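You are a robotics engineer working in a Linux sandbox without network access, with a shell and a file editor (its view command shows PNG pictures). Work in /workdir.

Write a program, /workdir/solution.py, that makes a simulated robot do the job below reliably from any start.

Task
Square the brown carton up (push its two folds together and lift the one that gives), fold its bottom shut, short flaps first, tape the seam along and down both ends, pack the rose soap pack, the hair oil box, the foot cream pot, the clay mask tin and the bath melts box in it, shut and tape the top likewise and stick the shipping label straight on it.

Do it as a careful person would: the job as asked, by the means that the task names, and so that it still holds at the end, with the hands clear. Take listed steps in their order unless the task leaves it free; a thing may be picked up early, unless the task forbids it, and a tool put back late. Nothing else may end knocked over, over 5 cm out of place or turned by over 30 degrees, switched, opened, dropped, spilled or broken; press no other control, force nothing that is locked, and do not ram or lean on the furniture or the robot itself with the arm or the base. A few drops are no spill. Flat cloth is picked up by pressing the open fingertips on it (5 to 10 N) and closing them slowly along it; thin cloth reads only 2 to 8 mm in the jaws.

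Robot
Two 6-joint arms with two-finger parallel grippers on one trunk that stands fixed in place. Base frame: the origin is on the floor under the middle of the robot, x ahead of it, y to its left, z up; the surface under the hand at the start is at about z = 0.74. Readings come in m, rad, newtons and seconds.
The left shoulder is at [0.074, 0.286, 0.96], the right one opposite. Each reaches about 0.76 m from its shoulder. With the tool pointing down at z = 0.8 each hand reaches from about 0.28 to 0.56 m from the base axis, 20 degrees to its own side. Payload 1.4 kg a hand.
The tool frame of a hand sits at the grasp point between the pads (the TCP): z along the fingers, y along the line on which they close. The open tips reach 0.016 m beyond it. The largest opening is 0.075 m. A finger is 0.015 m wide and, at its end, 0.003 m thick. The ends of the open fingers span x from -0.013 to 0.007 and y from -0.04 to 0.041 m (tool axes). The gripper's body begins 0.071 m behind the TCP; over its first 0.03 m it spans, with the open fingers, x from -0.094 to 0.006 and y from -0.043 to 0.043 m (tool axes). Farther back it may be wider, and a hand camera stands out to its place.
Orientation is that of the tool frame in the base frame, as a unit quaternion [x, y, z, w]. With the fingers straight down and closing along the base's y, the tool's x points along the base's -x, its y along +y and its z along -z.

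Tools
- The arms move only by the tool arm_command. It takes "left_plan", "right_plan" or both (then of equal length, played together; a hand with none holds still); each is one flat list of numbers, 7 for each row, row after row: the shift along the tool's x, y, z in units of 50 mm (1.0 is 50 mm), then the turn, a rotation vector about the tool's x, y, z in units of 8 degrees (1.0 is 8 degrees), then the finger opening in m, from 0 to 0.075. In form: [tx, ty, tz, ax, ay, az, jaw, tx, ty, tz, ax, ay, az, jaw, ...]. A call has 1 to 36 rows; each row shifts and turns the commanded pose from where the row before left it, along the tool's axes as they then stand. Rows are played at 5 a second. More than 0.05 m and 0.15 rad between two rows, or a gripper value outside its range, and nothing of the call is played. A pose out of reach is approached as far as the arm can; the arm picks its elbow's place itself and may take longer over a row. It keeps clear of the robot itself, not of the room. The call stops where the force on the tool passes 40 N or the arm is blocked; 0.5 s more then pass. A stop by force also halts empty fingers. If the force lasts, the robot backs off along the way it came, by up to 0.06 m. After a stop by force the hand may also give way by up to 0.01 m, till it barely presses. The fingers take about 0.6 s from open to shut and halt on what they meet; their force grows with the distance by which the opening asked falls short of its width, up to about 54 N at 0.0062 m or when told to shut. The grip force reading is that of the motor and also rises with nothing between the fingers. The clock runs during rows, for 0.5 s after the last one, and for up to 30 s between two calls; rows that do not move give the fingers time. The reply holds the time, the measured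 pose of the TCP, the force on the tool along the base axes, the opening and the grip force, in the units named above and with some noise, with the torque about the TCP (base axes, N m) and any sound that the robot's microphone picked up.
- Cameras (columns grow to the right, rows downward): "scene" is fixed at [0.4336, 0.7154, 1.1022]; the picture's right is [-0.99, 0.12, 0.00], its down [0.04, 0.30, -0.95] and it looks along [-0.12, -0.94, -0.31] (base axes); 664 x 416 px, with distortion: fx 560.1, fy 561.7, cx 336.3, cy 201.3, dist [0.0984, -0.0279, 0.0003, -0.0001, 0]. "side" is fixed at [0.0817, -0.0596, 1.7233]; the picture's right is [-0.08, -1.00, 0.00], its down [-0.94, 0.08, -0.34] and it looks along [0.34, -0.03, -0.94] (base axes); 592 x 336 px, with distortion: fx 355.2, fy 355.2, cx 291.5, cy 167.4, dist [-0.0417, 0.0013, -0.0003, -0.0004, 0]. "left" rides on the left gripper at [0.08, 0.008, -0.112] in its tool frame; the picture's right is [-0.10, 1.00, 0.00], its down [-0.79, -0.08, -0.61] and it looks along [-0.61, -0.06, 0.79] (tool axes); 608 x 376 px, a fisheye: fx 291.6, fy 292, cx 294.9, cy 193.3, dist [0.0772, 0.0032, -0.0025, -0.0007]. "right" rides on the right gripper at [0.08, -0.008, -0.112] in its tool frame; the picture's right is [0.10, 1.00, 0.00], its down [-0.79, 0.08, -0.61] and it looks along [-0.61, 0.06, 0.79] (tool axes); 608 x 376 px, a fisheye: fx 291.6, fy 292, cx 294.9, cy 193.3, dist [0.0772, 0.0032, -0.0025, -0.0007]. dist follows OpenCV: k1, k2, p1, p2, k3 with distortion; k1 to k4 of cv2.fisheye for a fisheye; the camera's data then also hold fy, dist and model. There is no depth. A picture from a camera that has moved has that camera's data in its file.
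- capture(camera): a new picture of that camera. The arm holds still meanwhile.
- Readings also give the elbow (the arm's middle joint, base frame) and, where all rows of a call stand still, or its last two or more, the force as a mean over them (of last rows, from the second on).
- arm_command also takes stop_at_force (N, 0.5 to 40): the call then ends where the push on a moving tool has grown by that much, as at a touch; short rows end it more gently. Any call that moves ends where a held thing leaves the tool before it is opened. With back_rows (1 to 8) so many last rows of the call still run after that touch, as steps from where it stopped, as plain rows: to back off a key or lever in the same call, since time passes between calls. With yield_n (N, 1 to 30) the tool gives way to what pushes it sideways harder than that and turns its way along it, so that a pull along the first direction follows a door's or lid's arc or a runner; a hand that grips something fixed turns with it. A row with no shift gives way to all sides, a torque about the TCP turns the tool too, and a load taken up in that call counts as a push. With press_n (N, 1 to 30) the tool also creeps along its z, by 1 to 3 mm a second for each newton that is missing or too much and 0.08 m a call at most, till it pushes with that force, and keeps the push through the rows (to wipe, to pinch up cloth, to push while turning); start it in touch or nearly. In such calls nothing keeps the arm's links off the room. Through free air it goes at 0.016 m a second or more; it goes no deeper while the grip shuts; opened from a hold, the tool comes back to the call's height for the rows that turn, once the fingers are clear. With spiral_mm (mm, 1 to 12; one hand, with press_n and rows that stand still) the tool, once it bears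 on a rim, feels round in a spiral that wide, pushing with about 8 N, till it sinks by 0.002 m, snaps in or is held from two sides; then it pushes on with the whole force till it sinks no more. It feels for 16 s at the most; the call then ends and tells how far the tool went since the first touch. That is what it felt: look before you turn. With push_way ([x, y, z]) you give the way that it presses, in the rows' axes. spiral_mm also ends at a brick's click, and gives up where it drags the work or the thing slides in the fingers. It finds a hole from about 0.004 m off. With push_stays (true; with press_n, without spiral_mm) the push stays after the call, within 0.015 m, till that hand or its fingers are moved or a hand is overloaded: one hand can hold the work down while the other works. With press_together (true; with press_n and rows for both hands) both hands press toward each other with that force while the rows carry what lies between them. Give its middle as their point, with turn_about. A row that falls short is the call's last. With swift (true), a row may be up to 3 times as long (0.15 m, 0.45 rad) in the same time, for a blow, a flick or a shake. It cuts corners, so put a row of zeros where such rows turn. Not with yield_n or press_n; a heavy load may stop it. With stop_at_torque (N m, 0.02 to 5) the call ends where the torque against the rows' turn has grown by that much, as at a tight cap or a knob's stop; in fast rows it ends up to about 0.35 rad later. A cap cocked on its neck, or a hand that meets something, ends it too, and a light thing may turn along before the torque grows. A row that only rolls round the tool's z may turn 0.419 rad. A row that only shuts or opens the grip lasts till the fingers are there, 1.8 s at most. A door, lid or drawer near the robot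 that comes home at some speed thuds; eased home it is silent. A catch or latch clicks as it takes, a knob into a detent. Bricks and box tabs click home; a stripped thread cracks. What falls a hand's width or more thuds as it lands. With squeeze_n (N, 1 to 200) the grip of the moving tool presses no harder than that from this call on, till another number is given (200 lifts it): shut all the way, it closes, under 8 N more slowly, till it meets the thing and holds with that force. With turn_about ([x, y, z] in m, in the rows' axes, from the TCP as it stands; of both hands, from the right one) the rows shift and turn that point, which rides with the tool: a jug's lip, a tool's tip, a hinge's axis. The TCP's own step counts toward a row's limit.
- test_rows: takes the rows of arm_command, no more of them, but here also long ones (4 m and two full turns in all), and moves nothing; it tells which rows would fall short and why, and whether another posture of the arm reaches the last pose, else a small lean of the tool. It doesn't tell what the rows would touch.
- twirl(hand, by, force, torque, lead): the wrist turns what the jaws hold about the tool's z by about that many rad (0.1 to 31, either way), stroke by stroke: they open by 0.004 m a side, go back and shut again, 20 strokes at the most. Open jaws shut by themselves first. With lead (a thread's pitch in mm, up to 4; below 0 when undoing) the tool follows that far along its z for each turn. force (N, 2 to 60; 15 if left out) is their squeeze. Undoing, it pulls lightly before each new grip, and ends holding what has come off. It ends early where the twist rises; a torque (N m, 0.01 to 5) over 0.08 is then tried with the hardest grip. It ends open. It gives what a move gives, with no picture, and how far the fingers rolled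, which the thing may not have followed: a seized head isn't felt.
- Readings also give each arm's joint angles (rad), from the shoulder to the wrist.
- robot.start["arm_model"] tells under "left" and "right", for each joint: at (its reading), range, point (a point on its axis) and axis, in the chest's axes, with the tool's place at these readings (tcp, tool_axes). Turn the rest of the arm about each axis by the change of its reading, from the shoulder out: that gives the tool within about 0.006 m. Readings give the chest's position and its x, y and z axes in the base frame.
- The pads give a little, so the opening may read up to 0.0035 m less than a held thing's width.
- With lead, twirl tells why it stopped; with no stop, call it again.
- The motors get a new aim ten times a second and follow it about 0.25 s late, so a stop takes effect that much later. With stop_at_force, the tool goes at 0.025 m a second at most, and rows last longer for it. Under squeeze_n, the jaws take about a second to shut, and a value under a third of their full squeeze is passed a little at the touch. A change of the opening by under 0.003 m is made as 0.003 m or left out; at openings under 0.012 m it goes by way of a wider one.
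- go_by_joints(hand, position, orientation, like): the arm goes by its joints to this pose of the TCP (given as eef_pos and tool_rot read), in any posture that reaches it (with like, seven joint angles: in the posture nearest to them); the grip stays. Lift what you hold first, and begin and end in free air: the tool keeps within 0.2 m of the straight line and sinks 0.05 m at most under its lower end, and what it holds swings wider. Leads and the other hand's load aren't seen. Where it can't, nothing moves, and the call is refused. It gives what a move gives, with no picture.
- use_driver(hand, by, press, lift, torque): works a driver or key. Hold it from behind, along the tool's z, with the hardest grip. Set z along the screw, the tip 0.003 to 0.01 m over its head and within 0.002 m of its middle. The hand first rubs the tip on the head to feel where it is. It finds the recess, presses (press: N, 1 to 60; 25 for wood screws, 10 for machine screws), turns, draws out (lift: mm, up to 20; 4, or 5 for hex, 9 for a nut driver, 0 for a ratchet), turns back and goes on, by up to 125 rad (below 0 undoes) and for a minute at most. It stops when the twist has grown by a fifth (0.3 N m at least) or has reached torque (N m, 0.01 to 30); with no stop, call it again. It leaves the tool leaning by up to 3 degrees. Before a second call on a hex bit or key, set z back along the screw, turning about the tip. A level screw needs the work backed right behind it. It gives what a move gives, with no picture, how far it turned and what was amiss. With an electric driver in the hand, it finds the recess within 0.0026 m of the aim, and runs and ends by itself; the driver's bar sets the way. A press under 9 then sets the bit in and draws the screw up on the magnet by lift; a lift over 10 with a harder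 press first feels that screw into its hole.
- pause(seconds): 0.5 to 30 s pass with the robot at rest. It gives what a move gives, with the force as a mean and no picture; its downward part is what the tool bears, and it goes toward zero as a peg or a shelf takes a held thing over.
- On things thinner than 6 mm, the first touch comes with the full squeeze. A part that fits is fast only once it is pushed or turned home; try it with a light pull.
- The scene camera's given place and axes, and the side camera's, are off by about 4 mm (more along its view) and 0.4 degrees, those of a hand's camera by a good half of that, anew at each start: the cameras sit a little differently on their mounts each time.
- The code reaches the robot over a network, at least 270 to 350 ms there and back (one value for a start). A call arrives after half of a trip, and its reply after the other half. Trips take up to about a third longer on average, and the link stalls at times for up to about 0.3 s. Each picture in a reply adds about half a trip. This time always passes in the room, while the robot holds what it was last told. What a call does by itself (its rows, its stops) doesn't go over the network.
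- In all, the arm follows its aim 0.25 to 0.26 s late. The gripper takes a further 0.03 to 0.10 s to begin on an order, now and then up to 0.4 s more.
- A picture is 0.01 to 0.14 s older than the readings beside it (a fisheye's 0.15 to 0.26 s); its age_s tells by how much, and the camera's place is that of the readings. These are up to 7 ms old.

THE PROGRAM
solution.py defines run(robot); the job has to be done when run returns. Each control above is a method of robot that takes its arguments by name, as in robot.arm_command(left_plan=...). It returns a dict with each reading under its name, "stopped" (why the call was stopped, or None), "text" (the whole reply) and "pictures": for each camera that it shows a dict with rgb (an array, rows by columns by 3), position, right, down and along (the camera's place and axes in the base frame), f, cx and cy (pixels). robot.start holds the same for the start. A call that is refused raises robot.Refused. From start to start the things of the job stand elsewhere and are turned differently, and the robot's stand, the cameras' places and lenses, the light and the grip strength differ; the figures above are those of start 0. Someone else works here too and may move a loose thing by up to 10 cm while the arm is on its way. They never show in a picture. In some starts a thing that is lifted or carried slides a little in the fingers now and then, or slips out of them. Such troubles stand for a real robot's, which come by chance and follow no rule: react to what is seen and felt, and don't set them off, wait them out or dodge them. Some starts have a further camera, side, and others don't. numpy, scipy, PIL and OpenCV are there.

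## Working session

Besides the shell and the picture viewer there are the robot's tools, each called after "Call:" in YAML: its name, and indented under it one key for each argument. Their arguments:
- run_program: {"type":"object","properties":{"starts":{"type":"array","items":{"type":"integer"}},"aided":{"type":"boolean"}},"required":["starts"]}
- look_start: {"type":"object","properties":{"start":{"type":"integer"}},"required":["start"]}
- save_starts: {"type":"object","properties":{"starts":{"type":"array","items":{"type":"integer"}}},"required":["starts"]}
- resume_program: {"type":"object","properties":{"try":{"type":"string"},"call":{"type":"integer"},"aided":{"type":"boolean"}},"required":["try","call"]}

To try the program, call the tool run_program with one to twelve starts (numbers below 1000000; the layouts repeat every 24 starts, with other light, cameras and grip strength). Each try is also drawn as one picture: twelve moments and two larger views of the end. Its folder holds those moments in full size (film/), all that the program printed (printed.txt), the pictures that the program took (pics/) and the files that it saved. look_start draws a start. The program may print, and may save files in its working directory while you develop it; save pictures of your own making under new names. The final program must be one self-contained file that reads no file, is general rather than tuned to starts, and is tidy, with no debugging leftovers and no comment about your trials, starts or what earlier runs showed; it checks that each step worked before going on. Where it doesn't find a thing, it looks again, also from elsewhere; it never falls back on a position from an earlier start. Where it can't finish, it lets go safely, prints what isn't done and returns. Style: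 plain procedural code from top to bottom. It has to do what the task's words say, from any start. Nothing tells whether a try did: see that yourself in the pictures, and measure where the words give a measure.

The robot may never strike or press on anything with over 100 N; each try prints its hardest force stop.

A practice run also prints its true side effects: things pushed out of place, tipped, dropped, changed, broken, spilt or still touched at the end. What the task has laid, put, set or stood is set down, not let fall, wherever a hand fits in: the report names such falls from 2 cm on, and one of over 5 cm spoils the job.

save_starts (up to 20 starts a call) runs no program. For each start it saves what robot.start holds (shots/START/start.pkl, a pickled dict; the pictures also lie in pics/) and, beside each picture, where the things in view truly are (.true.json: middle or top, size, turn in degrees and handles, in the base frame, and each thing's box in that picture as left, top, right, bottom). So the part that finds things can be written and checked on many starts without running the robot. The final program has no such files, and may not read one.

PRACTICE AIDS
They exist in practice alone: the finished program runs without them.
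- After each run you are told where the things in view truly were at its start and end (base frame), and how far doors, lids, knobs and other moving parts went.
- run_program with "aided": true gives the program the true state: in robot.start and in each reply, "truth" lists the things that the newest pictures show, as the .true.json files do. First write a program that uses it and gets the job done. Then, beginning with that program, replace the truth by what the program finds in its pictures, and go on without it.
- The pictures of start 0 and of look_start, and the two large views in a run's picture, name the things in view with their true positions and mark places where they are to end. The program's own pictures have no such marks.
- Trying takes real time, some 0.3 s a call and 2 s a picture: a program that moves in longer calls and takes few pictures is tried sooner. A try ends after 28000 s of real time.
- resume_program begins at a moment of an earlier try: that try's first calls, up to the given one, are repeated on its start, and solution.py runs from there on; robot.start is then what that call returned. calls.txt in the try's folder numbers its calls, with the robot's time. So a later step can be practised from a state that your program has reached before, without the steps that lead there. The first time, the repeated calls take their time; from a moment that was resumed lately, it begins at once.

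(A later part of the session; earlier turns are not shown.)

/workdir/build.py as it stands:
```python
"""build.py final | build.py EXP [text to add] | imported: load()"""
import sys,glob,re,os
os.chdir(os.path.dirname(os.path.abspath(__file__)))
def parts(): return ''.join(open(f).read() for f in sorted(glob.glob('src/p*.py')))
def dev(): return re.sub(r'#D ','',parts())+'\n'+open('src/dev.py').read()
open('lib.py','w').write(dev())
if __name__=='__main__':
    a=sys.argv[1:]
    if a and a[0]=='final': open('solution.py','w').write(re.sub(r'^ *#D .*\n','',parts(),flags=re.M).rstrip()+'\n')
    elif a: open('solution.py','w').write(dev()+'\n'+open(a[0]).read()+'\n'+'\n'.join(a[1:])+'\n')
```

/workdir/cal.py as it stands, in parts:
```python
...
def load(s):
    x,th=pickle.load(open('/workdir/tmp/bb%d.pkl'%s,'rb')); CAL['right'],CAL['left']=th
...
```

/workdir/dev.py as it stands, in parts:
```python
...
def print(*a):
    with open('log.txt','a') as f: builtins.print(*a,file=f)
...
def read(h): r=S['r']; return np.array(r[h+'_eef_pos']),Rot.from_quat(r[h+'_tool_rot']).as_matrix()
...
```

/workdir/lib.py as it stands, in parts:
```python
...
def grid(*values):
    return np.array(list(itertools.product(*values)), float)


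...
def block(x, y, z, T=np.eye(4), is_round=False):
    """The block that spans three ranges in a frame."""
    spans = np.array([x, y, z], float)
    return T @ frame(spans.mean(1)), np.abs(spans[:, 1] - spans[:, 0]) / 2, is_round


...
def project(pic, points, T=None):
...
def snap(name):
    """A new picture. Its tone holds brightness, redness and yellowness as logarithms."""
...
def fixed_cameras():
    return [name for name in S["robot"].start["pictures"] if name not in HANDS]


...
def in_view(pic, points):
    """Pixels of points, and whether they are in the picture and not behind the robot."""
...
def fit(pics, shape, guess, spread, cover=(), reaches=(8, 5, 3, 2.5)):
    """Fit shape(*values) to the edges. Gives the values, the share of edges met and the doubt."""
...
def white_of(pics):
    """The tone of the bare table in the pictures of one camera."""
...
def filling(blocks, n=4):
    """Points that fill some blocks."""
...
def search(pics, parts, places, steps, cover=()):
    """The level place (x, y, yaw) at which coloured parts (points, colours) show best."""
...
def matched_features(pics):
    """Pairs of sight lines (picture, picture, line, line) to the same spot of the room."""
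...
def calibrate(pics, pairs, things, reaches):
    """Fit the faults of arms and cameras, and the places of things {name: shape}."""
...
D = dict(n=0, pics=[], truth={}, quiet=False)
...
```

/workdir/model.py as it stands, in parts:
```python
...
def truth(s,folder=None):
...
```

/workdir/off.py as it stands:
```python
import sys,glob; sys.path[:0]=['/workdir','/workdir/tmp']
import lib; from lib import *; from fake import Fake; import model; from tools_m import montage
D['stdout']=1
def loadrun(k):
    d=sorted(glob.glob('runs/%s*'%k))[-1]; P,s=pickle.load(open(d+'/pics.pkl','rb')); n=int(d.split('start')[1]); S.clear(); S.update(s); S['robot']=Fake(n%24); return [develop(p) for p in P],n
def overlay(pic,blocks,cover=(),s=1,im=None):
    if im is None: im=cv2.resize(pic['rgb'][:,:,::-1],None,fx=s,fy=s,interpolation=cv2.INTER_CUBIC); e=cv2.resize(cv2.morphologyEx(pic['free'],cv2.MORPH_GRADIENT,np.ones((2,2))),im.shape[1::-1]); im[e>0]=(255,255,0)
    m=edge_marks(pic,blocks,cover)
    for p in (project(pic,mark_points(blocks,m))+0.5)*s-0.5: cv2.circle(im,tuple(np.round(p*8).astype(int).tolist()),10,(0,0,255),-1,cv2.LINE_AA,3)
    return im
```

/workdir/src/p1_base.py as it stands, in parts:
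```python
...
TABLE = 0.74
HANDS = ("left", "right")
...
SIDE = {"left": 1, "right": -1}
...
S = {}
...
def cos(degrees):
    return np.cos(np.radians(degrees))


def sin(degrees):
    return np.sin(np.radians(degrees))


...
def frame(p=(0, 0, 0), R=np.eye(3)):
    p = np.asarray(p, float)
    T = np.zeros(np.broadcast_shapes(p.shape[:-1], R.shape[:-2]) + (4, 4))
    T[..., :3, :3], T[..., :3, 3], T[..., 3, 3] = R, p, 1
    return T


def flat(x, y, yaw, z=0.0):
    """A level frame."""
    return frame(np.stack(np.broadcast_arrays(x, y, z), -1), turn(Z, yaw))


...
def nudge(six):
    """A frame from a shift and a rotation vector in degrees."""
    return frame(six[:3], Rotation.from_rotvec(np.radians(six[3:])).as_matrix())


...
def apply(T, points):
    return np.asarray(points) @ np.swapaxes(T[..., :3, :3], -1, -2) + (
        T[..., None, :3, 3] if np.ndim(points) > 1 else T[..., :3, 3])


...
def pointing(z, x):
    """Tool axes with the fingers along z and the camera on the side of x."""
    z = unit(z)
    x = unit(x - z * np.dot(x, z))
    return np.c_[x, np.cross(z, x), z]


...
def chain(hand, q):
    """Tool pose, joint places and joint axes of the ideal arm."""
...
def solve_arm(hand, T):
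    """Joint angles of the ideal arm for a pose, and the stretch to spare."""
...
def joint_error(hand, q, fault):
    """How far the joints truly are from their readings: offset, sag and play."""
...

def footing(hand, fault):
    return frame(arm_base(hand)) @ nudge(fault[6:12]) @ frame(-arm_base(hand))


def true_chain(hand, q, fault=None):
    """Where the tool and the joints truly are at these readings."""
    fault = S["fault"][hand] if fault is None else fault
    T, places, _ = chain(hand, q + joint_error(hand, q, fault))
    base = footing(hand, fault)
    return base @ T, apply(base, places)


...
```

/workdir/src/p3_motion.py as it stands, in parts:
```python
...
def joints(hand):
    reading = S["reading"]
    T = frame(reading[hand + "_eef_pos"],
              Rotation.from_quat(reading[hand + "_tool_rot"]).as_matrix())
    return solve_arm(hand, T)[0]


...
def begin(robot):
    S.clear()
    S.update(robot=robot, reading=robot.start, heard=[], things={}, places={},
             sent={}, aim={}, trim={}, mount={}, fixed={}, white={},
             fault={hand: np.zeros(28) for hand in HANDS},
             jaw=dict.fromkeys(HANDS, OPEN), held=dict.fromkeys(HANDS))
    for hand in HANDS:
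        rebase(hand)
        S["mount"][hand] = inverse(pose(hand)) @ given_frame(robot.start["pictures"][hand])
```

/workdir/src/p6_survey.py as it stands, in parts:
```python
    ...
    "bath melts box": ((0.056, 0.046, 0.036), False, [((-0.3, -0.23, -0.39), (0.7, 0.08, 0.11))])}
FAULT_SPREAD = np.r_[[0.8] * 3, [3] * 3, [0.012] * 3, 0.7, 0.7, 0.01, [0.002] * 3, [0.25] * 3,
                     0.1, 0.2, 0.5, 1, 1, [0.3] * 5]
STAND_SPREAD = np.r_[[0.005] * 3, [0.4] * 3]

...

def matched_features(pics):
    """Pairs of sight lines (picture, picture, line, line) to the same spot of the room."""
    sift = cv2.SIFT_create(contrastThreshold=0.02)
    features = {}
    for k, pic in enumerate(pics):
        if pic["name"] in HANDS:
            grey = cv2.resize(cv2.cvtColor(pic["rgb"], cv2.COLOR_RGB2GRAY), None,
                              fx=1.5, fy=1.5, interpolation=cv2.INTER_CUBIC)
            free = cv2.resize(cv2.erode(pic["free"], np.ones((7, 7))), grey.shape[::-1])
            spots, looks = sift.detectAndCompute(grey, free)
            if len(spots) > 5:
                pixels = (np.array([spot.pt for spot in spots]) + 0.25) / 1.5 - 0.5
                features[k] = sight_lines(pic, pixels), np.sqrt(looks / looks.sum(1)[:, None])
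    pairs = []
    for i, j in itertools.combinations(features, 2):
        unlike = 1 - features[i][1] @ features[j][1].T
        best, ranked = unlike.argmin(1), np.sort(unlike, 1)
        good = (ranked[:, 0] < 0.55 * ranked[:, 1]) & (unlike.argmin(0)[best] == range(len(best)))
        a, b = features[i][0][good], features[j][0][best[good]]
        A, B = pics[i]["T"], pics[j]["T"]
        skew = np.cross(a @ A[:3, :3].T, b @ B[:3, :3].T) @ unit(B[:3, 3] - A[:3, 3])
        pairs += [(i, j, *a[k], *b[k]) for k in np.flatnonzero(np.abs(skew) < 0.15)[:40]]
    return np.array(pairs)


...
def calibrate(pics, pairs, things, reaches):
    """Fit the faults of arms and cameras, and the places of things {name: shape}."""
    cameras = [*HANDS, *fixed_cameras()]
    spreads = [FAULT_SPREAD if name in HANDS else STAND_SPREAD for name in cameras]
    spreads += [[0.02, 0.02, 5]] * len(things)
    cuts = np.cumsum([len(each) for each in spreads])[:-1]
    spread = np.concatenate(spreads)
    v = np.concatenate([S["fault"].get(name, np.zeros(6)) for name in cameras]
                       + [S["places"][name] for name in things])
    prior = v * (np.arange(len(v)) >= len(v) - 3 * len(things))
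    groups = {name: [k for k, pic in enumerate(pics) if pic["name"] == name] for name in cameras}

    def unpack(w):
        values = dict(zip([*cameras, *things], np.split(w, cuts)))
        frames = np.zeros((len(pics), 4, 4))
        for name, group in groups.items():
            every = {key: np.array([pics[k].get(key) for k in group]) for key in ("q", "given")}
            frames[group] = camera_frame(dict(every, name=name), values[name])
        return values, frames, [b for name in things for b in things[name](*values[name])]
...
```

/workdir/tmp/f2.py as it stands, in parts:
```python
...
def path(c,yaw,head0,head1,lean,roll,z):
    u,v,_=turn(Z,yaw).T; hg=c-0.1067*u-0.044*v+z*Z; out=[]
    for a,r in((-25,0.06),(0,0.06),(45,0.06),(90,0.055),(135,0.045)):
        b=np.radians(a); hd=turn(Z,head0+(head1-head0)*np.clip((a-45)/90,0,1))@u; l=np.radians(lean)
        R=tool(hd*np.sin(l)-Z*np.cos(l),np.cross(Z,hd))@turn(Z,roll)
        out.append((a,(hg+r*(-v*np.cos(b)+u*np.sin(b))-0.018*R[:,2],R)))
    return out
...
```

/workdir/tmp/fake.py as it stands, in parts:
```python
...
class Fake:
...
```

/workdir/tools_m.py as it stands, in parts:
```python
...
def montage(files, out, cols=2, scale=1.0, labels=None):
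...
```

```bash
cd /workdir && cat steps.py
```

```text
from dev import *
def at(h,c,R,pt,F=None):
    T=(c-R@A(pt),R); return T if F is None else loaded(h,T,c,A(F,float))
def frame(yaw,rho=0):
    R=turn(Z,yaw); return turn(-R[:,0],rho)@R
def lathe(c,yaw,rho,n0,lam,F,gapl=0,gapr=0,rl=(42,25)):
    R=frame(yaw,rho); u,v,w=R.T; n=turn(-u,rho+n0)@Z; l=np.radians(lam)
    RL=tool(u*np.cos(l)-n*np.sin(l),-n); y=turn(Z,yaw)[:,1]
    RR=turn(y,rl[0])@tool(y*np.tan(np.radians(rl[1]))-Z,-y)
    return at('left',c-(0.1085+gapl)*u,RL,[-0.008 if lam>0 else 0.007,0,0.016],F*u),at('right',c+(0.1085+gapr)*u,RR,[0.007,0.003,0.016],-F*u)
def high(rho): r=np.radians(rho); return 0.74+0.123*abs(np.sin(r))+0.0785*abs(np.cos(r))
def both(seq,**kw): return move(left=[a for a,b in seq],right=[b for a,b in seq],**kw)
def tube():
    T=look(); a,b=[A(T['brown carton %s wall'%k]['centre']) if 'brown carton %s wall'%k in T else None for k in('left','right')]
    if a is None or b is None:
        for c in('scene','left','right'):
            cap(c); T=S['truth']
            a,b=[A(T['brown carton %s wall'%k]['centre']) if 'brown carton %s wall'%k in T else o for k,o in(('left',a),('right',b))]
            if a is not None and b is not None: break
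    print('   walls',a,b); return (a+b)/2,np.degrees(np.arctan2(*(b-a)[[1,0]]))
def pins(c,yaw,F,gap=0,rl=(45,20),ll=(45,20)):
    u,y,_=turn(Z,yaw).T
    RR=turn(y,rl[0])@tool(y*np.tan(np.radians(rl[1]))-Z,-y); RL=turn(y,-ll[0])@tool(y*np.tan(np.radians(ll[1]))-Z,-y)
    return at('left',c-(0.105+gap)*u,RL,[0.007,-0.003,0.016],F*u),at('right',c+(0.103+gap)*u,RR,[0.007,0.003,0.016],-F*u)
def flap_pose(hinge,yaw,phi,lam=35,s=-0.04,r=0.053,back=0):
    u,v,_=turn(Z,yaw).T; p,l=np.radians([phi,lam]); d=-v*np.cos(p)+Z*np.sin(p)
    z=u*np.cos(l)-d*np.sin(l); x=-(u*np.sin(l)+d*np.cos(l))
    return hinge+s*u+r*d-back*z,tool(z,x)
def box():
    P={}
    for c in('side','scene','left','right'):
        cap(c); T=S['truth']
        for k,n in(('l','brown carton left wall'),('r','brown carton right wall'),('f','brown carton'),('b','brown carton back wall'),('i','brown carton inside')):
            if n in T: P[k]=T[n]
        if 'i' in P and ('l' in P or 'r' in P): break
        if 'f' in P and ('l' in P or 'r' in P): break
    carton(); f=P.get('f') or P['i']; yaw=f['yaw']; u=turn(Z,yaw)[:,0]
    c=A(P['l']['centre'])+0.105*u if 'l' in P else A(P['r']['centre'])-0.105*u
    print('   box',c,yaw); c[2]=0; return c,yaw
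def pause(t): S['r']=S['robot'].pause(seconds=t); S['n']+=1
def fold(h,hinge,d,R,pt,a,r,F=0,side=0*Z):
    b=np.radians(a); n=d*np.cos(b)-Z*np.sin(b)
    return at(h,hinge+side+r*(d*np.sin(b)+Z*np.cos(b))-0.003*n,R,pt,F*n)
def right_flap(c,yaw,top):
    u,v,_=turn(Z,yaw).T; RL=tool(1.1*u-Z,-u); RR=tool(-Z+0.3*v,-v); hg=c+0.1067*u+top*Z
    stop=lambda g,z=0,F=None:at('left',c-(0.1085+g)*u+(top-0.012+z)*Z,RL,[-0.008,0,0.016],F)
    go(left=[stop(0.02,0.08)+(0.05,),stop(0.01)]); move(left=stop(0),keep=True); show('stop')
    go(right=[at('right',hg+0.04*u+0.095*Z,RR,[0,0,0.016])+(0,),at('right',hg+0.025*u+0.06*Z,RR,[0,0,0.016])])
    for aa in(((0,1),(15,4)),((30,5),(45,5)),((60,5),(75,5),(90,4))):
        move(right=[fold('right',hg,-u,RR,[0,0,0.016],a,0.06,F) for a,F in aa],left=[stop(0,0,F*np.cos(np.radians(a))*u) for a,F in aa],step=0.015,keep=True); show('arc %d'%aa[-1][0]); look()
    RR=tool(-Z+0.18*v,-v)
    move(right=[fold('right',hg,-u,RR,[0,0,0.016],a,0.042,4,0.01*v) for a in(105,120,135)],step=0.015,keep=True); show('deep'); look('right')
    move(right=[fold('right',hg,-u,RR,[0,0,0.016],90,0.04),at('right',hg-0.04*u+0.1*Z,RR,[0,0,0.016])],left=[stop(0.02),stop(0.03,0.09)],keep=True); look()
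def long_flaps(c,yaw,top):
    u,v,_=turn(Z,yaw).T; RL=tool(1.2*u-Z,-u); RR=tool(-Z+0.9*v,-v); hl,hr=c+0.0767*v+top*Z,c-0.0767*v+top*Z
    def two(a,r,F):
        k=np.clip(a/30-1,0,2)/2
        return fold('left',hl,-v,RL,[0.007*k,0,0.016],a,r,F,(0.008-0.05*k)*u),fold('right',hr,v,RR,[0.007*k-0.008*(1-k),0,0.016],a,r,F,0.045*k*u)
    a,b=two(-30,0.07,0)
    jgo('left',(a[0]+0.04*Z,a[1]),floor=top+0.085,jaw=0); jgo('right',(b[0]+0.04*Z,b[1]),floor=top+0.085,jaw=0); go(*two(-25,0.065,0)); show('beside'); look()
    for aa in(((0,2),(15,5)),((30,6),),((45,6),),((60,6),),((75,7),),((90,8),)):
        both([two(a,0.06,F) for a,F in aa],step=0.015,keep=True); show('arc %d'%aa[-1][0]); look()
    cap('scene'); cap('left')
    return two
def chord(c,yaw,top,dz=0,sv=-0.008,su=0.0,lean=35,out=20):
    u,v,_=turn(Z,yaw).T; l=np.radians(lean); R=turn(u,out)@tool(-u*np.sin(l)-Z*np.cos(l),-u); sv-=dz*np.tan(np.radians(out))*0.5
    return at('right',c+(su-0.055)*u+sv*v+(top+0.002+dz)*Z,R,[-0.008,0,0.016])
def far_pinch(c,yaw,top,a,back=0,lam=15):
    return flap_pose(c+0.0767*turn(Z,yaw)[:,1]+(top+0.004)*Z,yaw,90-a,lam=lam,s=-0.095,r=0.047,back=back)
def straddle(c,yaw,top,dz,s=-0.08,lean=55,F=None):
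    u,v,_=turn(Z,yaw).T; R=tool(np.tan(np.radians(lean))*u-Z,-u)
    return at('left',c+s*u+(top+0.006+dz)*Z,R,[0.007,0,0.016],F)
def near_left(c,yaw,top,a,r=0.052,F=0,s=-0.07,lean=55,w=0.05):
    u,v,_=turn(Z,yaw).T; R=tool(np.tan(np.radians(lean))*u-Z,-u)
    return fold('left',c-0.0767*v+(top+0.004)*Z,v,R,[0.007,-w/2,0.016],a,r,F,s*u)+(w,)
def far_right(c,yaw,top,a,r=0.045,F=0,s=0.02,out=12):
    u,v,_=turn(Z,yaw).T; R=tool(np.tan(np.radians(out))*v-Z,-v)
    return fold('right',c+0.0767*v+(top+0.004)*Z,-v,R,[0,0,0.016],a,r,F,s*u)
def near_pinch(c,yaw,top,a,back=0,lam=15):
    return flap_pose(c-0.0767*turn(Z,yaw)[:,1]+(top+0.004)*Z,yaw,90+a,lam=lam,s=-0.095,r=0.047,back=back)
def press(c,yaw,top,side,a,r=0.05,F=0,s=0.02,out=12):
    u,v,_=turn(Z,yaw).T; R=tool(np.tan(np.radians(out))*v-Z,-v)
    return fold('right',c+side*0.0767*v+(top+0.004)*Z,-side*v,R,[0,0,0.016],a,r,F,s*u)
GG=grip_of(20,True,h=-0.195,u=-0.008)
def take_gun():
    G=(A([0.5615,-0.4472,0.771]),turn(Z,15.7))
    roll=G[0]+G[1]@[-0.105,0.06,0]; Q=turn(Z,9); T=comp((roll+Q@(G[0]-roll),Q@G[1]),GG)
    jgo('right',(T[0]+0.12*Z,T[1]),jaw=0.075,floor=0.93); go(right=T,step=0.015); grip('right',0.0); show('gripped')
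    go(right=(T[0]+0.15*Z,T[1])); S['held']['right']=put(GUN_BALLS,inv(GG)); return T
def roller(c,yaw,s,z,al,F=None,sv=0):
    u,v,_=turn(Z,yaw).T; p=c+s*u+sv*v+z*Z; T=comp(gun_at(p,yaw,al),GG)
    return T if F is None else loaded('right',T,p,F[0]*u+F[1]*Z)
def gshow(t,c,yaw):
    show(t); G=comp(pose('right'),inv(GG)); print('     roller suv',(G[0]-c)@turn(Z,yaw),'alpha %.0f'%np.degrees(np.arctan2(-G[1][2,0],G[1][2,1])),'axle z %.3f'%G[1][2,2],S['r']['right_torque'])
def side_hold(c,yaw,top,dz=0,F=0,s=0.0,sv=0.058,a=0.8,b=0.7):
    u,v,_=turn(Z,yaw).T; R=tool(-Z+a*u-b*v,-u)
    return at('left',c+s*u+sv*v+(top+dz)*Z,R,[0.005,0,0.016],-F*Z)
```

```bash
cd /workdir && python3 - <<'E'
import sys; sys.path.insert(0,'/workdir')
import model,numpy as np
R={}
for n in range(44):
    for k,t in model.truth(n).items(): R.setdefault(k,[]).append([*t['centre'],t.get('yaw',0)] if 'centre' in t else [0]*4)
for k,v in R.items(): v=np.array(v); print(k,len(v),v.min(0).round(2),v.max(0).round(2))
T=model.truth(3)
for k in T:
    if 'carton' not in k: print({a:b for a,b in T[k].items() if a not in('box',)})
E
cat > tmp/g.py <<'E'
import sys; sys.path.insert(0,'/workdir')
from off import *
ims=[]
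for n in (3,17):
    pics,_=loadrun('045_start%d'%n); pairs=matched_features(pics); D['stdout']=0; D['quiet']=1; calibrate(pics,pairs,{},(50,25,12,6,4))
    g=model.truth(n)['tape gun']; c=np.array(g['centre'])
    sc=[in_view(p,c+grid([-.1,0,.1],[-.03,.03],[0]))[1].mean()/np.linalg.norm(p['eye']-c) for p in pics]
    for i in np.argsort(sc)[::-1][:3]:
        p=pics[i]; x,y=project(p,c[None])[0].astype(int); x0=np.clip(x-170,0,p['rgb'].shape[1]-340); y0=np.clip(y-130,0,p['rgb'].shape[0]-260); ims.append(cv2.resize(p['rgb'][y0:y0+260,x0:x0+340,::-1],None,fx=1.5,fy=1.5))
montage(ims,'tmp/a.png',3,1)
E
python3 tmp/g.py
```

```text
brown carton 44 [   0.31   -0.28    0.74 -106.  ] [ 5.2e-01 -6.0e-02  7.4e-01 -6.5e+01]
rose soap pack 44 [ 2.2e-01 -3.0e-02  7.5e-01 -1.6e+02] [  0.45   0.24   0.75 174.  ]
brown carton inside 44 [0 0 0 0] [0 0 0 0]
hair oil box 44 [ 3.20e-01 -3.00e-02  7.60e-01 -1.78e+02] [  0.63   0.32   0.76 166.  ]
foot cream pot 44 [ 2.00e-01 -1.10e-01  7.60e-01 -1.62e+02] [  0.47   0.22   0.76 177.  ]
clay mask tin 44 [ 2.40e-01 -1.20e-01  7.50e-01 -1.79e+02] [  0.58   0.25   0.75 157.  ]
bath melts box 44 [   0.42   -0.24    0.76 -179.  ] [7.30e-01 1.40e-01 7.60e-01 1.65e+02]
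shipping label 44 [ 4.30e-01 -5.00e-02  8.20e-01 -1.06e+02] [  0.66   0.23   0.82 -61.  ]
brown carton left wall 44 [ 0.32 -0.25  0.75  0.  ] [ 0.53 -0.02  0.75  0.  ]
brown carton left bottom flap 43 [ 0.23 -0.26  0.75  0.  ] [ 0.45 -0.02  0.75  0.  ]
brown carton front bottom flap 44 [ 0.23 -0.29  0.74  0.  ] [ 0.44 -0.06  0.74  0.  ]
brown carton left top flap 32 [ 0.4  -0.25  0.75  0.  ] [ 0.61 -0.02  0.75  0.  ]
brown carton back wall 42 [ 0.29 -0.42  0.75  0.  ] [ 0.52 -0.2   0.75  0.  ]
brown carton front top flap 21 [ 0.4  -0.28  0.74  0.  ] [ 0.55 -0.1   0.74  0.  ]
brown carton back bottom flap 42 [ 0.2  -0.44  0.75  0.  ] [ 0.44 -0.2   0.75  0.  ]
brown carton back top flap 7 [ 0.38 -0.42  0.75  0.  ] [ 0.51 -0.26  0.75  0.  ]
purple face cloth 34 [0.25 0.28 0.77 0.  ] [0.45 0.48 0.77 0.  ]
brown carton right bottom flap 23 [ 0.3  -0.47  0.74  0.  ] [ 0.44 -0.24  0.74  0.  ]
label feeder 10 [ 4.6e-01  6.0e-02  7.8e-01 -9.0e+01] [  0.67   0.23   0.78 -61.  ]
brown carton right wall 10 [ 0.38 -0.45  0.74  0.  ] [ 0.48 -0.29  0.74  0.  ]
blue sleep shorts 2 [0.51 0.26 0.77 0.  ] [0.51 0.26 0.77 0.  ]
{'name': 'rose soap pack', 'centre': [0.257, 0.204, 0.754], 'size': [0.078, 0.05, 0.028], 'yaw': 66.0, 'tilt': 0, 'foot_top_z': [0.74, 0.768]}
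{'name': 'hair oil box', 'centre': [0.394, 0.24, 0.757], 'size': [0.092, 0.034, 0.034], 'yaw': -119.0, 'tilt': 0, 'foot_top_z': [0.74, 0.774]}
{'name': 'foot cream pot', 'centre': [0.347, 0.14, 0.759], 'size': [0.05, 0.05, 0.038], 'yaw': 87.0, 'tilt': 0, 'foot_top_z': [0.74, 0.778]}
{'name': 'clay mask tin', 'centre': [0.451, 0.057, 0.754], 'size': [0.054, 0.054, 0.028], 'yaw': 37.0, 'tilt': 0, 'foot_top_z': [0.74, 0.768]}
{'name': 'bath melts box', 'centre': [0.544, 0.042, 0.758], 'size': [0.056, 0.046, 0.036], 'yaw': -46.0, 'tilt': 0, 'foot_top_z': [0.74, 0.776]}
{'name': 'shipping label', 'centre': [0.522, 0.182, 0.815], 'size': [0.076, 0.114, 0.0], 'yaw': -78.0, 'tilt': 0, 'foot_top_z': [0.814, 0.816]}
{'name': 'purple face cloth', 'centre': [0.302, 0.435, 0.768], 'corners': [[0.26, 0.496, 0.762], [0.268, 0.32, 0.743], [0.325, 0.349, 0.765], [0.325, 0.547, 0.743]], 'top_z': 0.818, 'own_corners': [[0.325, 0.547, 0.743], [0.36, 0.43, 0.745], [0.268, 0.32, 0.743], [0.366, 0.452, 0.786]], 'lies_open': 0.21}Traceback (most recent call last):
  File "/workdir/tmp/g.py", line 6, in <module>
    g=model.truth(n)['tape gun']; c=np.array(g['centre'])
      ~~~~~~~~~~~~~~^^^^^^^^^^^^
KeyError: 'tape gun'
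```

View /workdir/tmp/a.png

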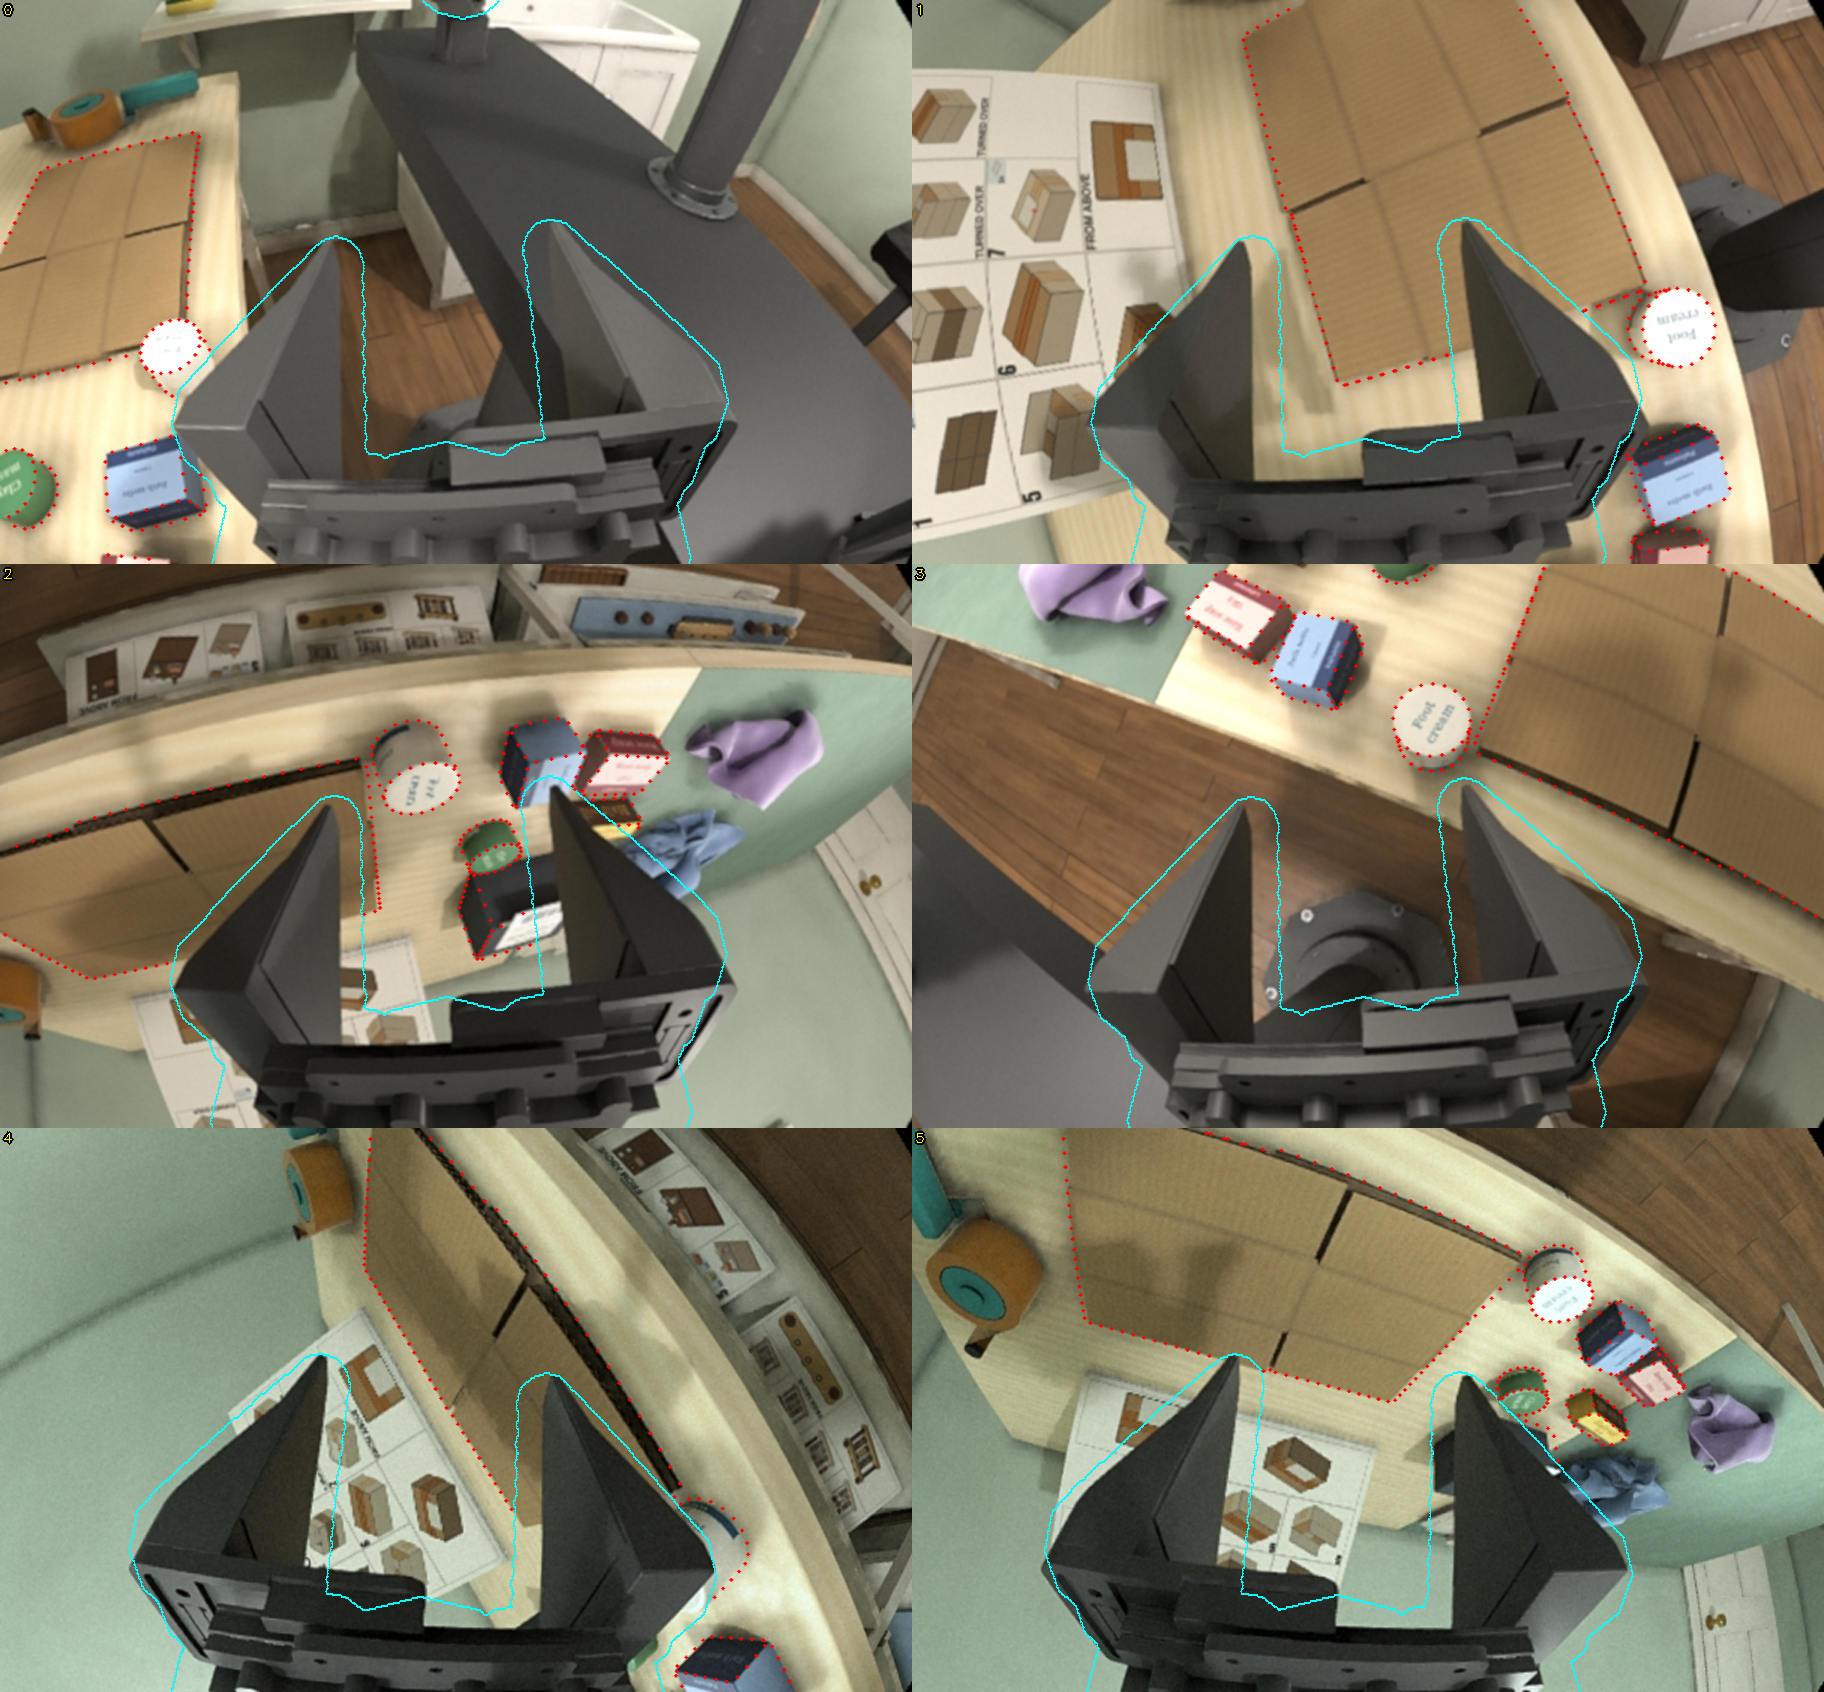

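```bash
cd /workdir && python3 - <<'E'
import re
p='src/p1_base.py'; s=open(p).read()
old=s[s.index("def footing(hand, fault):"):s.index("def true_chain(")]
new='''def footing(hand, fault):
    """How the arm truly stands. Its readings are about right low in front of it."""
    trusted = frame([0.46, 0.29 * SIDE[hand], 0.78], pointing(-Z, -X))
    q = solve_arm(hand, trusted)[0]
    tool = chain(hand, q + joint_error(hand, q, fault))[0]
    return frame(trusted[:3, 3]) @ nudge(fault[6:12]) @ frame(-tool[:3, 3])


'''
s=s.replace(old,new); open(p,'w').write(s)
p='src/p6_survey.py'; s=open(p).read()
old=s[s.index("FAULT_SPREAD ="):s.index("STAND_SPREAD =")]
new='''# An arm's faults: joint offsets, footing, camera mount, sag and play of the joints.
USUAL_FAULT = np.r_[0, 0.25, 0, 0, 0, 0, 0.001, 0, 0, 0, -0.85, 0, 0.001, 0, 0.001, 0, 0, 0,
                    0.037, 0.043, 0.37, 0.7, 0.1, 0.04, 0, 0.11, 0.08, 0.05]
FAULT_SPREAD = np.r_[0.5, 0.4, 0.4, 3, 2, 2, [0.0012] * 3, 0.1, 0.4, 0.01, 0.0015, 0.0015,
                     0.0025, [0.2] * 3, 0.01, 0.03, 0.07, 0.2, 0.4, [0.06] * 5]
'''
s=s.replace(old,new)
s=s.replace('''    prior = v * (np.arange(len(v)) >= len(v) - 3 * len(things))
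''','''    prior = np.r_[USUAL_FAULT, USUAL_FAULT, 0 * v[56:cuts[len(cameras) - 1] if things else None],
                  v[len(v) - 3 * len(things):]]
''')
s=s.replace('''def matched_features''','''def gun_blocks(x, y, yaw):
    """Roll, handle, roller and hub of the tape gun that lies with its roller at (x, y)."""
    T = flat(x, y, yaw, GUN_HEIGHT)
    return [block((-0.159, -0.051), (0.006, 0.114), (-0.024, 0.024), T, True),
            block((-0.293, -0.1655), (0.03, 0.052), (-0.017, 0.017), T),
            block((-0.012, 0.012), (-0.012, 0.012), (-0.024, 0.024), T, True),
            block((-0.143, -0.067), (0.022, 0.098), (0.0235, 0.0245), T, True)]


def matched_features''').replace("STAND_SPREAD = np","GUN_HEIGHT = TABLE + 0.031\nSTAND_SPREAD = np")
open(p,'w').write(s)
p='src/p3_motion.py'; s=open(p).read()
s=s.replace("fault={hand: np.zeros(28) for hand in HANDS}","fault=dict.fromkeys(HANDS, USUAL_FAULT)"); open(p,'w').write(s)
p='off.py'; s=open(p).read()
s=s.replace("S['robot']=Fake(n%24);","S['robot']=Fake(n%24); S['fault']=dict.fromkeys(HANDS,USUAL_FAULT) if k.startswith('045') else S['fault'];"); open(p,'w').write(s)
E
python3 build.py; cat > tmp/g.py <<'E'
import sys; sys.path.insert(0,'/workdir')
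from off import *
ims=[]
for n in (3,):
    pics,_=loadrun('045_start%d'%n); pairs=matched_features(pics); D['stdout']=0; D['quiet']=1; calibrate(pics,pairs,{},(50,25,12,6,4))
    S['white']={name:white_of([p for p in pics if p['name']==name]) for name in [*HANDS,*fixed_cameras()]}
    v,sh,db=fit(pics,gun_blocks,(0.5615,-0.4472,15.7),(0.02,0.02,5)); print(v,sh,db); B=gun_blocks(*v); c=B[0][0][:3,3]
    for nm,pts in(('roll',apply(B[0][0],np.c_[0.046*cos(np.arange(0,360,20)),0.046*sin(np.arange(0,360,20)),np.zeros(18)+0.024])),('handle',filling([B[1]])),('hub',filling([B[3]]))):
        t=np.vstack([p['tone'][r[s],cc[s]]-S['white'][p['name']] for p in pics for (r,cc),s in [in_view(p,pts)]]); print(nm,len(t),np.percentile(t,[15,50,85],axis=0).T.ravel())
    sc=[in_view(p,c+grid([-.1,0,.1],[-.03,.03],[0]))[1].mean()/np.linalg.norm(p['eye']-c) for p in pics]
    for i in np.argsort(sc)[::-1][:6]:
        p=pics[i]; x,y=project(p,c[None])[0].astype(int); x0=np.clip(x-140,0,p['rgb'].shape[1]-280); y0=np.clip(y-110,0,p['rgb'].shape[0]-220); ims.append(overlay(p,B,s=2)[2*y0:2*y0+440,2*x0:2*x0+560])
montage(ims,'tmp/a.png',3,0.9)
E
python3 tmp/g.py
```

```text
[ 0.557 -0.452 14.972] 0.5465148716778921 [0.    0.    0.163]
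roll 220 [-0.691 -0.513 -0.293 -0.087  0.176  0.264 -0.05   0.19   0.429]
handle 590 [-0.797 -0.598 -0.368 -0.746 -0.592 -0.238 -0.19  -0.158 -0.08 ]
hub 140 [-0.853 -0.606 -0.348 -0.743 -0.364 -0.081 -0.164 -0.101  0.021]
```

View /workdir/tmp/a.png

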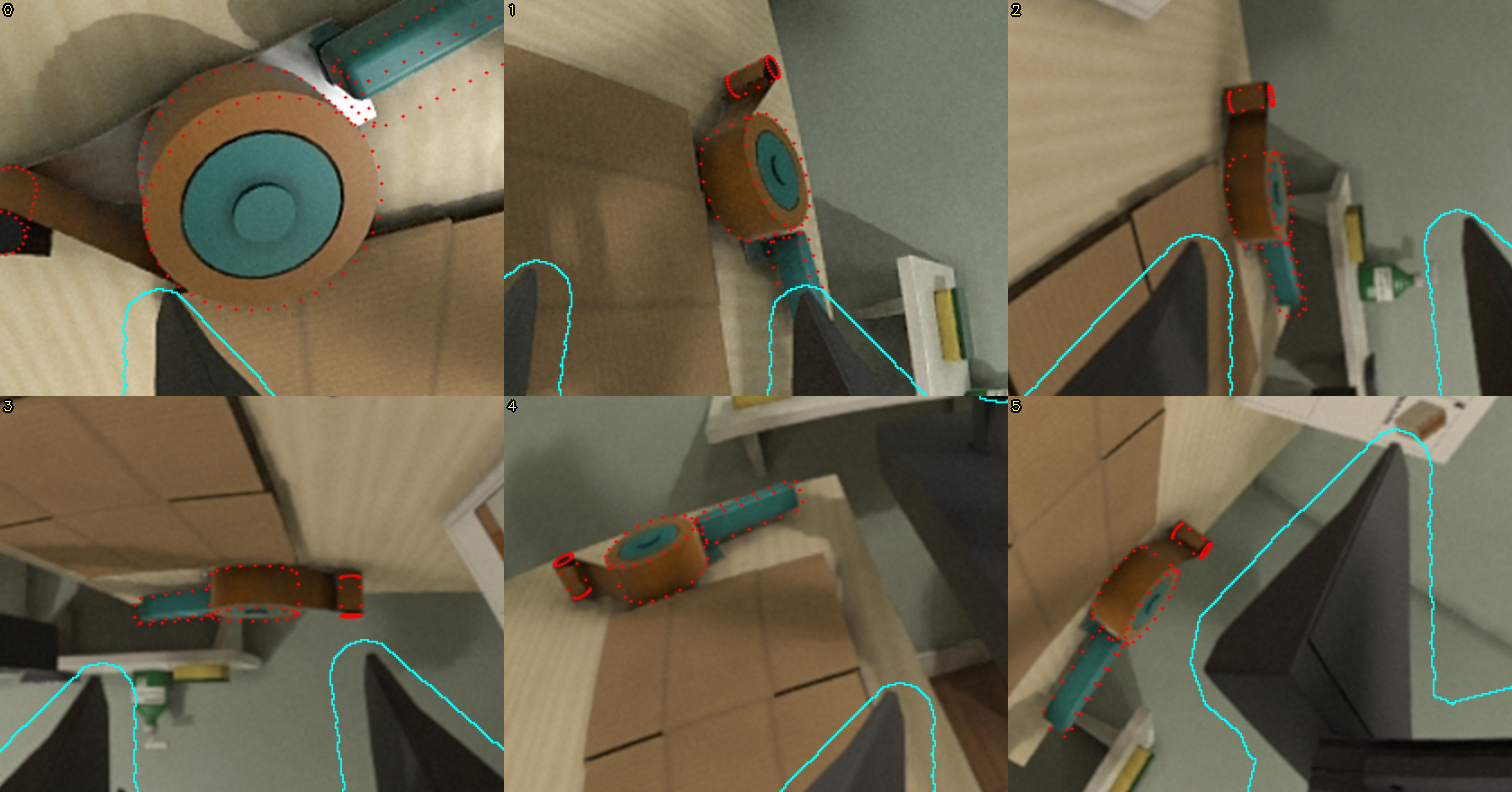

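```bash
cd /workdir && cat > tmp/g.py <<'E'
import sys; sys.path.insert(0,'/workdir')
from off import *
import lib
TEAL=[((-0.6,-0.62,-0.14),(0.6,0.2,0.1))]; ORANGE=[((-0.5,0.25,0.4),(0.6,0.1,0.16))]
def shape(x,y,yaw,hn,hw,h0,h1,ht,hb,rr,rt,ph,pn,pr,pt,hub):
    T=flat(x,y,yaw,GUN_HEIGHT)
    return [block((-0.105-rr,-0.105+rr),(0.06-rr,0.06+rr),(-0.024,rt),T,True),block((h0,h1),(hn-hw,hn+hw),(hb,ht),T),block((-pr,pr),(-pr,pr),(-0.024,pt),T@frame([ph,0,0]),True),block((-0.105-hub,-0.105+hub),(0.06-hub,0.06+hub),(rt+0.0002,rt+0.001),T,True)]
ims=[]
for n in (0,3,6,17,20,23):
    pics,_=loadrun('045_start%d'%n); V,_=pickle.load(open('tmp/free%d.pkl'%n,'rb'))
    if n in(0,3,6):
        for h,r,c in pickle.load(open('runs/009_start%d/data.pkl'%n,'rb')):
            S['reading']=r; S['robot'].start=dict(S['robot'].start,pictures=dict(S['robot'].start['pictures'],**{h:c})); pics.append(snap(h))
    for p,v in zip(pics,V): p['T']=v[2]; p['eye']=v[2][:3,3]
    S['white']={name:white_of([p for p in pics if p['name']==name]) for name in [*HANDS,*fixed_cameras()]}
    B=gun_blocks(0,0,0); t=time.time()
    pl,sc=search(pics,[(filling(B[1:2],3),TEAL),(filling(B[3:],3),TEAL)],grid(np.arange(0.4,0.8,0.03),np.arange(-0.8,-0.2,0.03),np.arange(-30,45,10)),(0.03,0.03,10))
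    v,sh,db=fit(pics,shape,(*pl,0.0335,0.011,-0.293,-0.1655,0.017,-0.017,0.054,0.024,0,0,0.012,0.024,0.038),(0.01,0.01,4,*[0.003]*13),reaches=(12,8,5,3,2.5,2)); print(n,pl,sc.round(2),v[:3],(v[3:]*1000).round(1),sh.round(2),round(time.time()-t))
    B=shape(*v); c=B[0][0][:3,3]
    sc=[in_view(p,c+grid([-.1,0,.1],[-.03,.03],[0]))[1].mean()/np.linalg.norm(p['eye']-c) for p in pics]
    for i in np.argsort(sc)[::-1][:1]:
        p=pics[i]; x,y=project(p,c[None])[0].astype(int); x0=np.clip(x-140,0,p['rgb'].shape[1]-280); y0=np.clip(y-110,0,p['rgb'].shape[0]-220); ims.append(overlay(p,B,s=2)[2*y0:2*y0+440,2*x0:2*x0+560])
montage(ims,'tmp/a.png',3,0.9)
E
python3 tmp/g.py
```

```text
0 [ 0.464 -0.466 48.75 ] 0.54 [ 0.462 -0.465 47.123] [  37.3   11.  -293.1 -165.6   13.2  -20.8   54.    25.3   -3.     0.    12.    22.5   38. ] 0.4 3
3 [ 0.561 -0.444 18.75 ] 0.58 [ 0.56  -0.45  16.331] [  31.4   11.  -292.6 -165.1   16.9  -17.1   54.    22.4   -2.1    0.    12.    22.4   38. ] 0.7 4
6 [ 0.708 -0.552 11.25 ] 0.58 [ 0.708 -0.55  10.969] [  33.1   11.  -293.6 -166.1   18.1  -15.9   54.    22.3   -2.4    0.    12.    21.9   38. ] 0.71 4
17 [ 0.4   -0.526 48.75 ] 0.51 [ 0.399 -0.549 43.719] [  33.8   11.  -293.  -165.5   16.5  -17.5   54.    25.1    0.3    0.    12.    25.8   38. ] 0.42 1
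20 [ 0.64  -0.515  5.   ] 0.43 [ 0.639 -0.527  0.361] [  31.4   11.  -292.2 -164.7   17.5  -16.5   54.    22.7   -1.5    0.    12.    22.8   38. ] 0.7 1
23 [ 0.689 -0.601 21.25 ] 0.48 [ 0.69  -0.605 17.4  ] [  31.3   11.  -292.  -164.5   16.6  -17.4   54.    24.6   -1.8    0.    12.    22.1   38. ] 0.7 1
```

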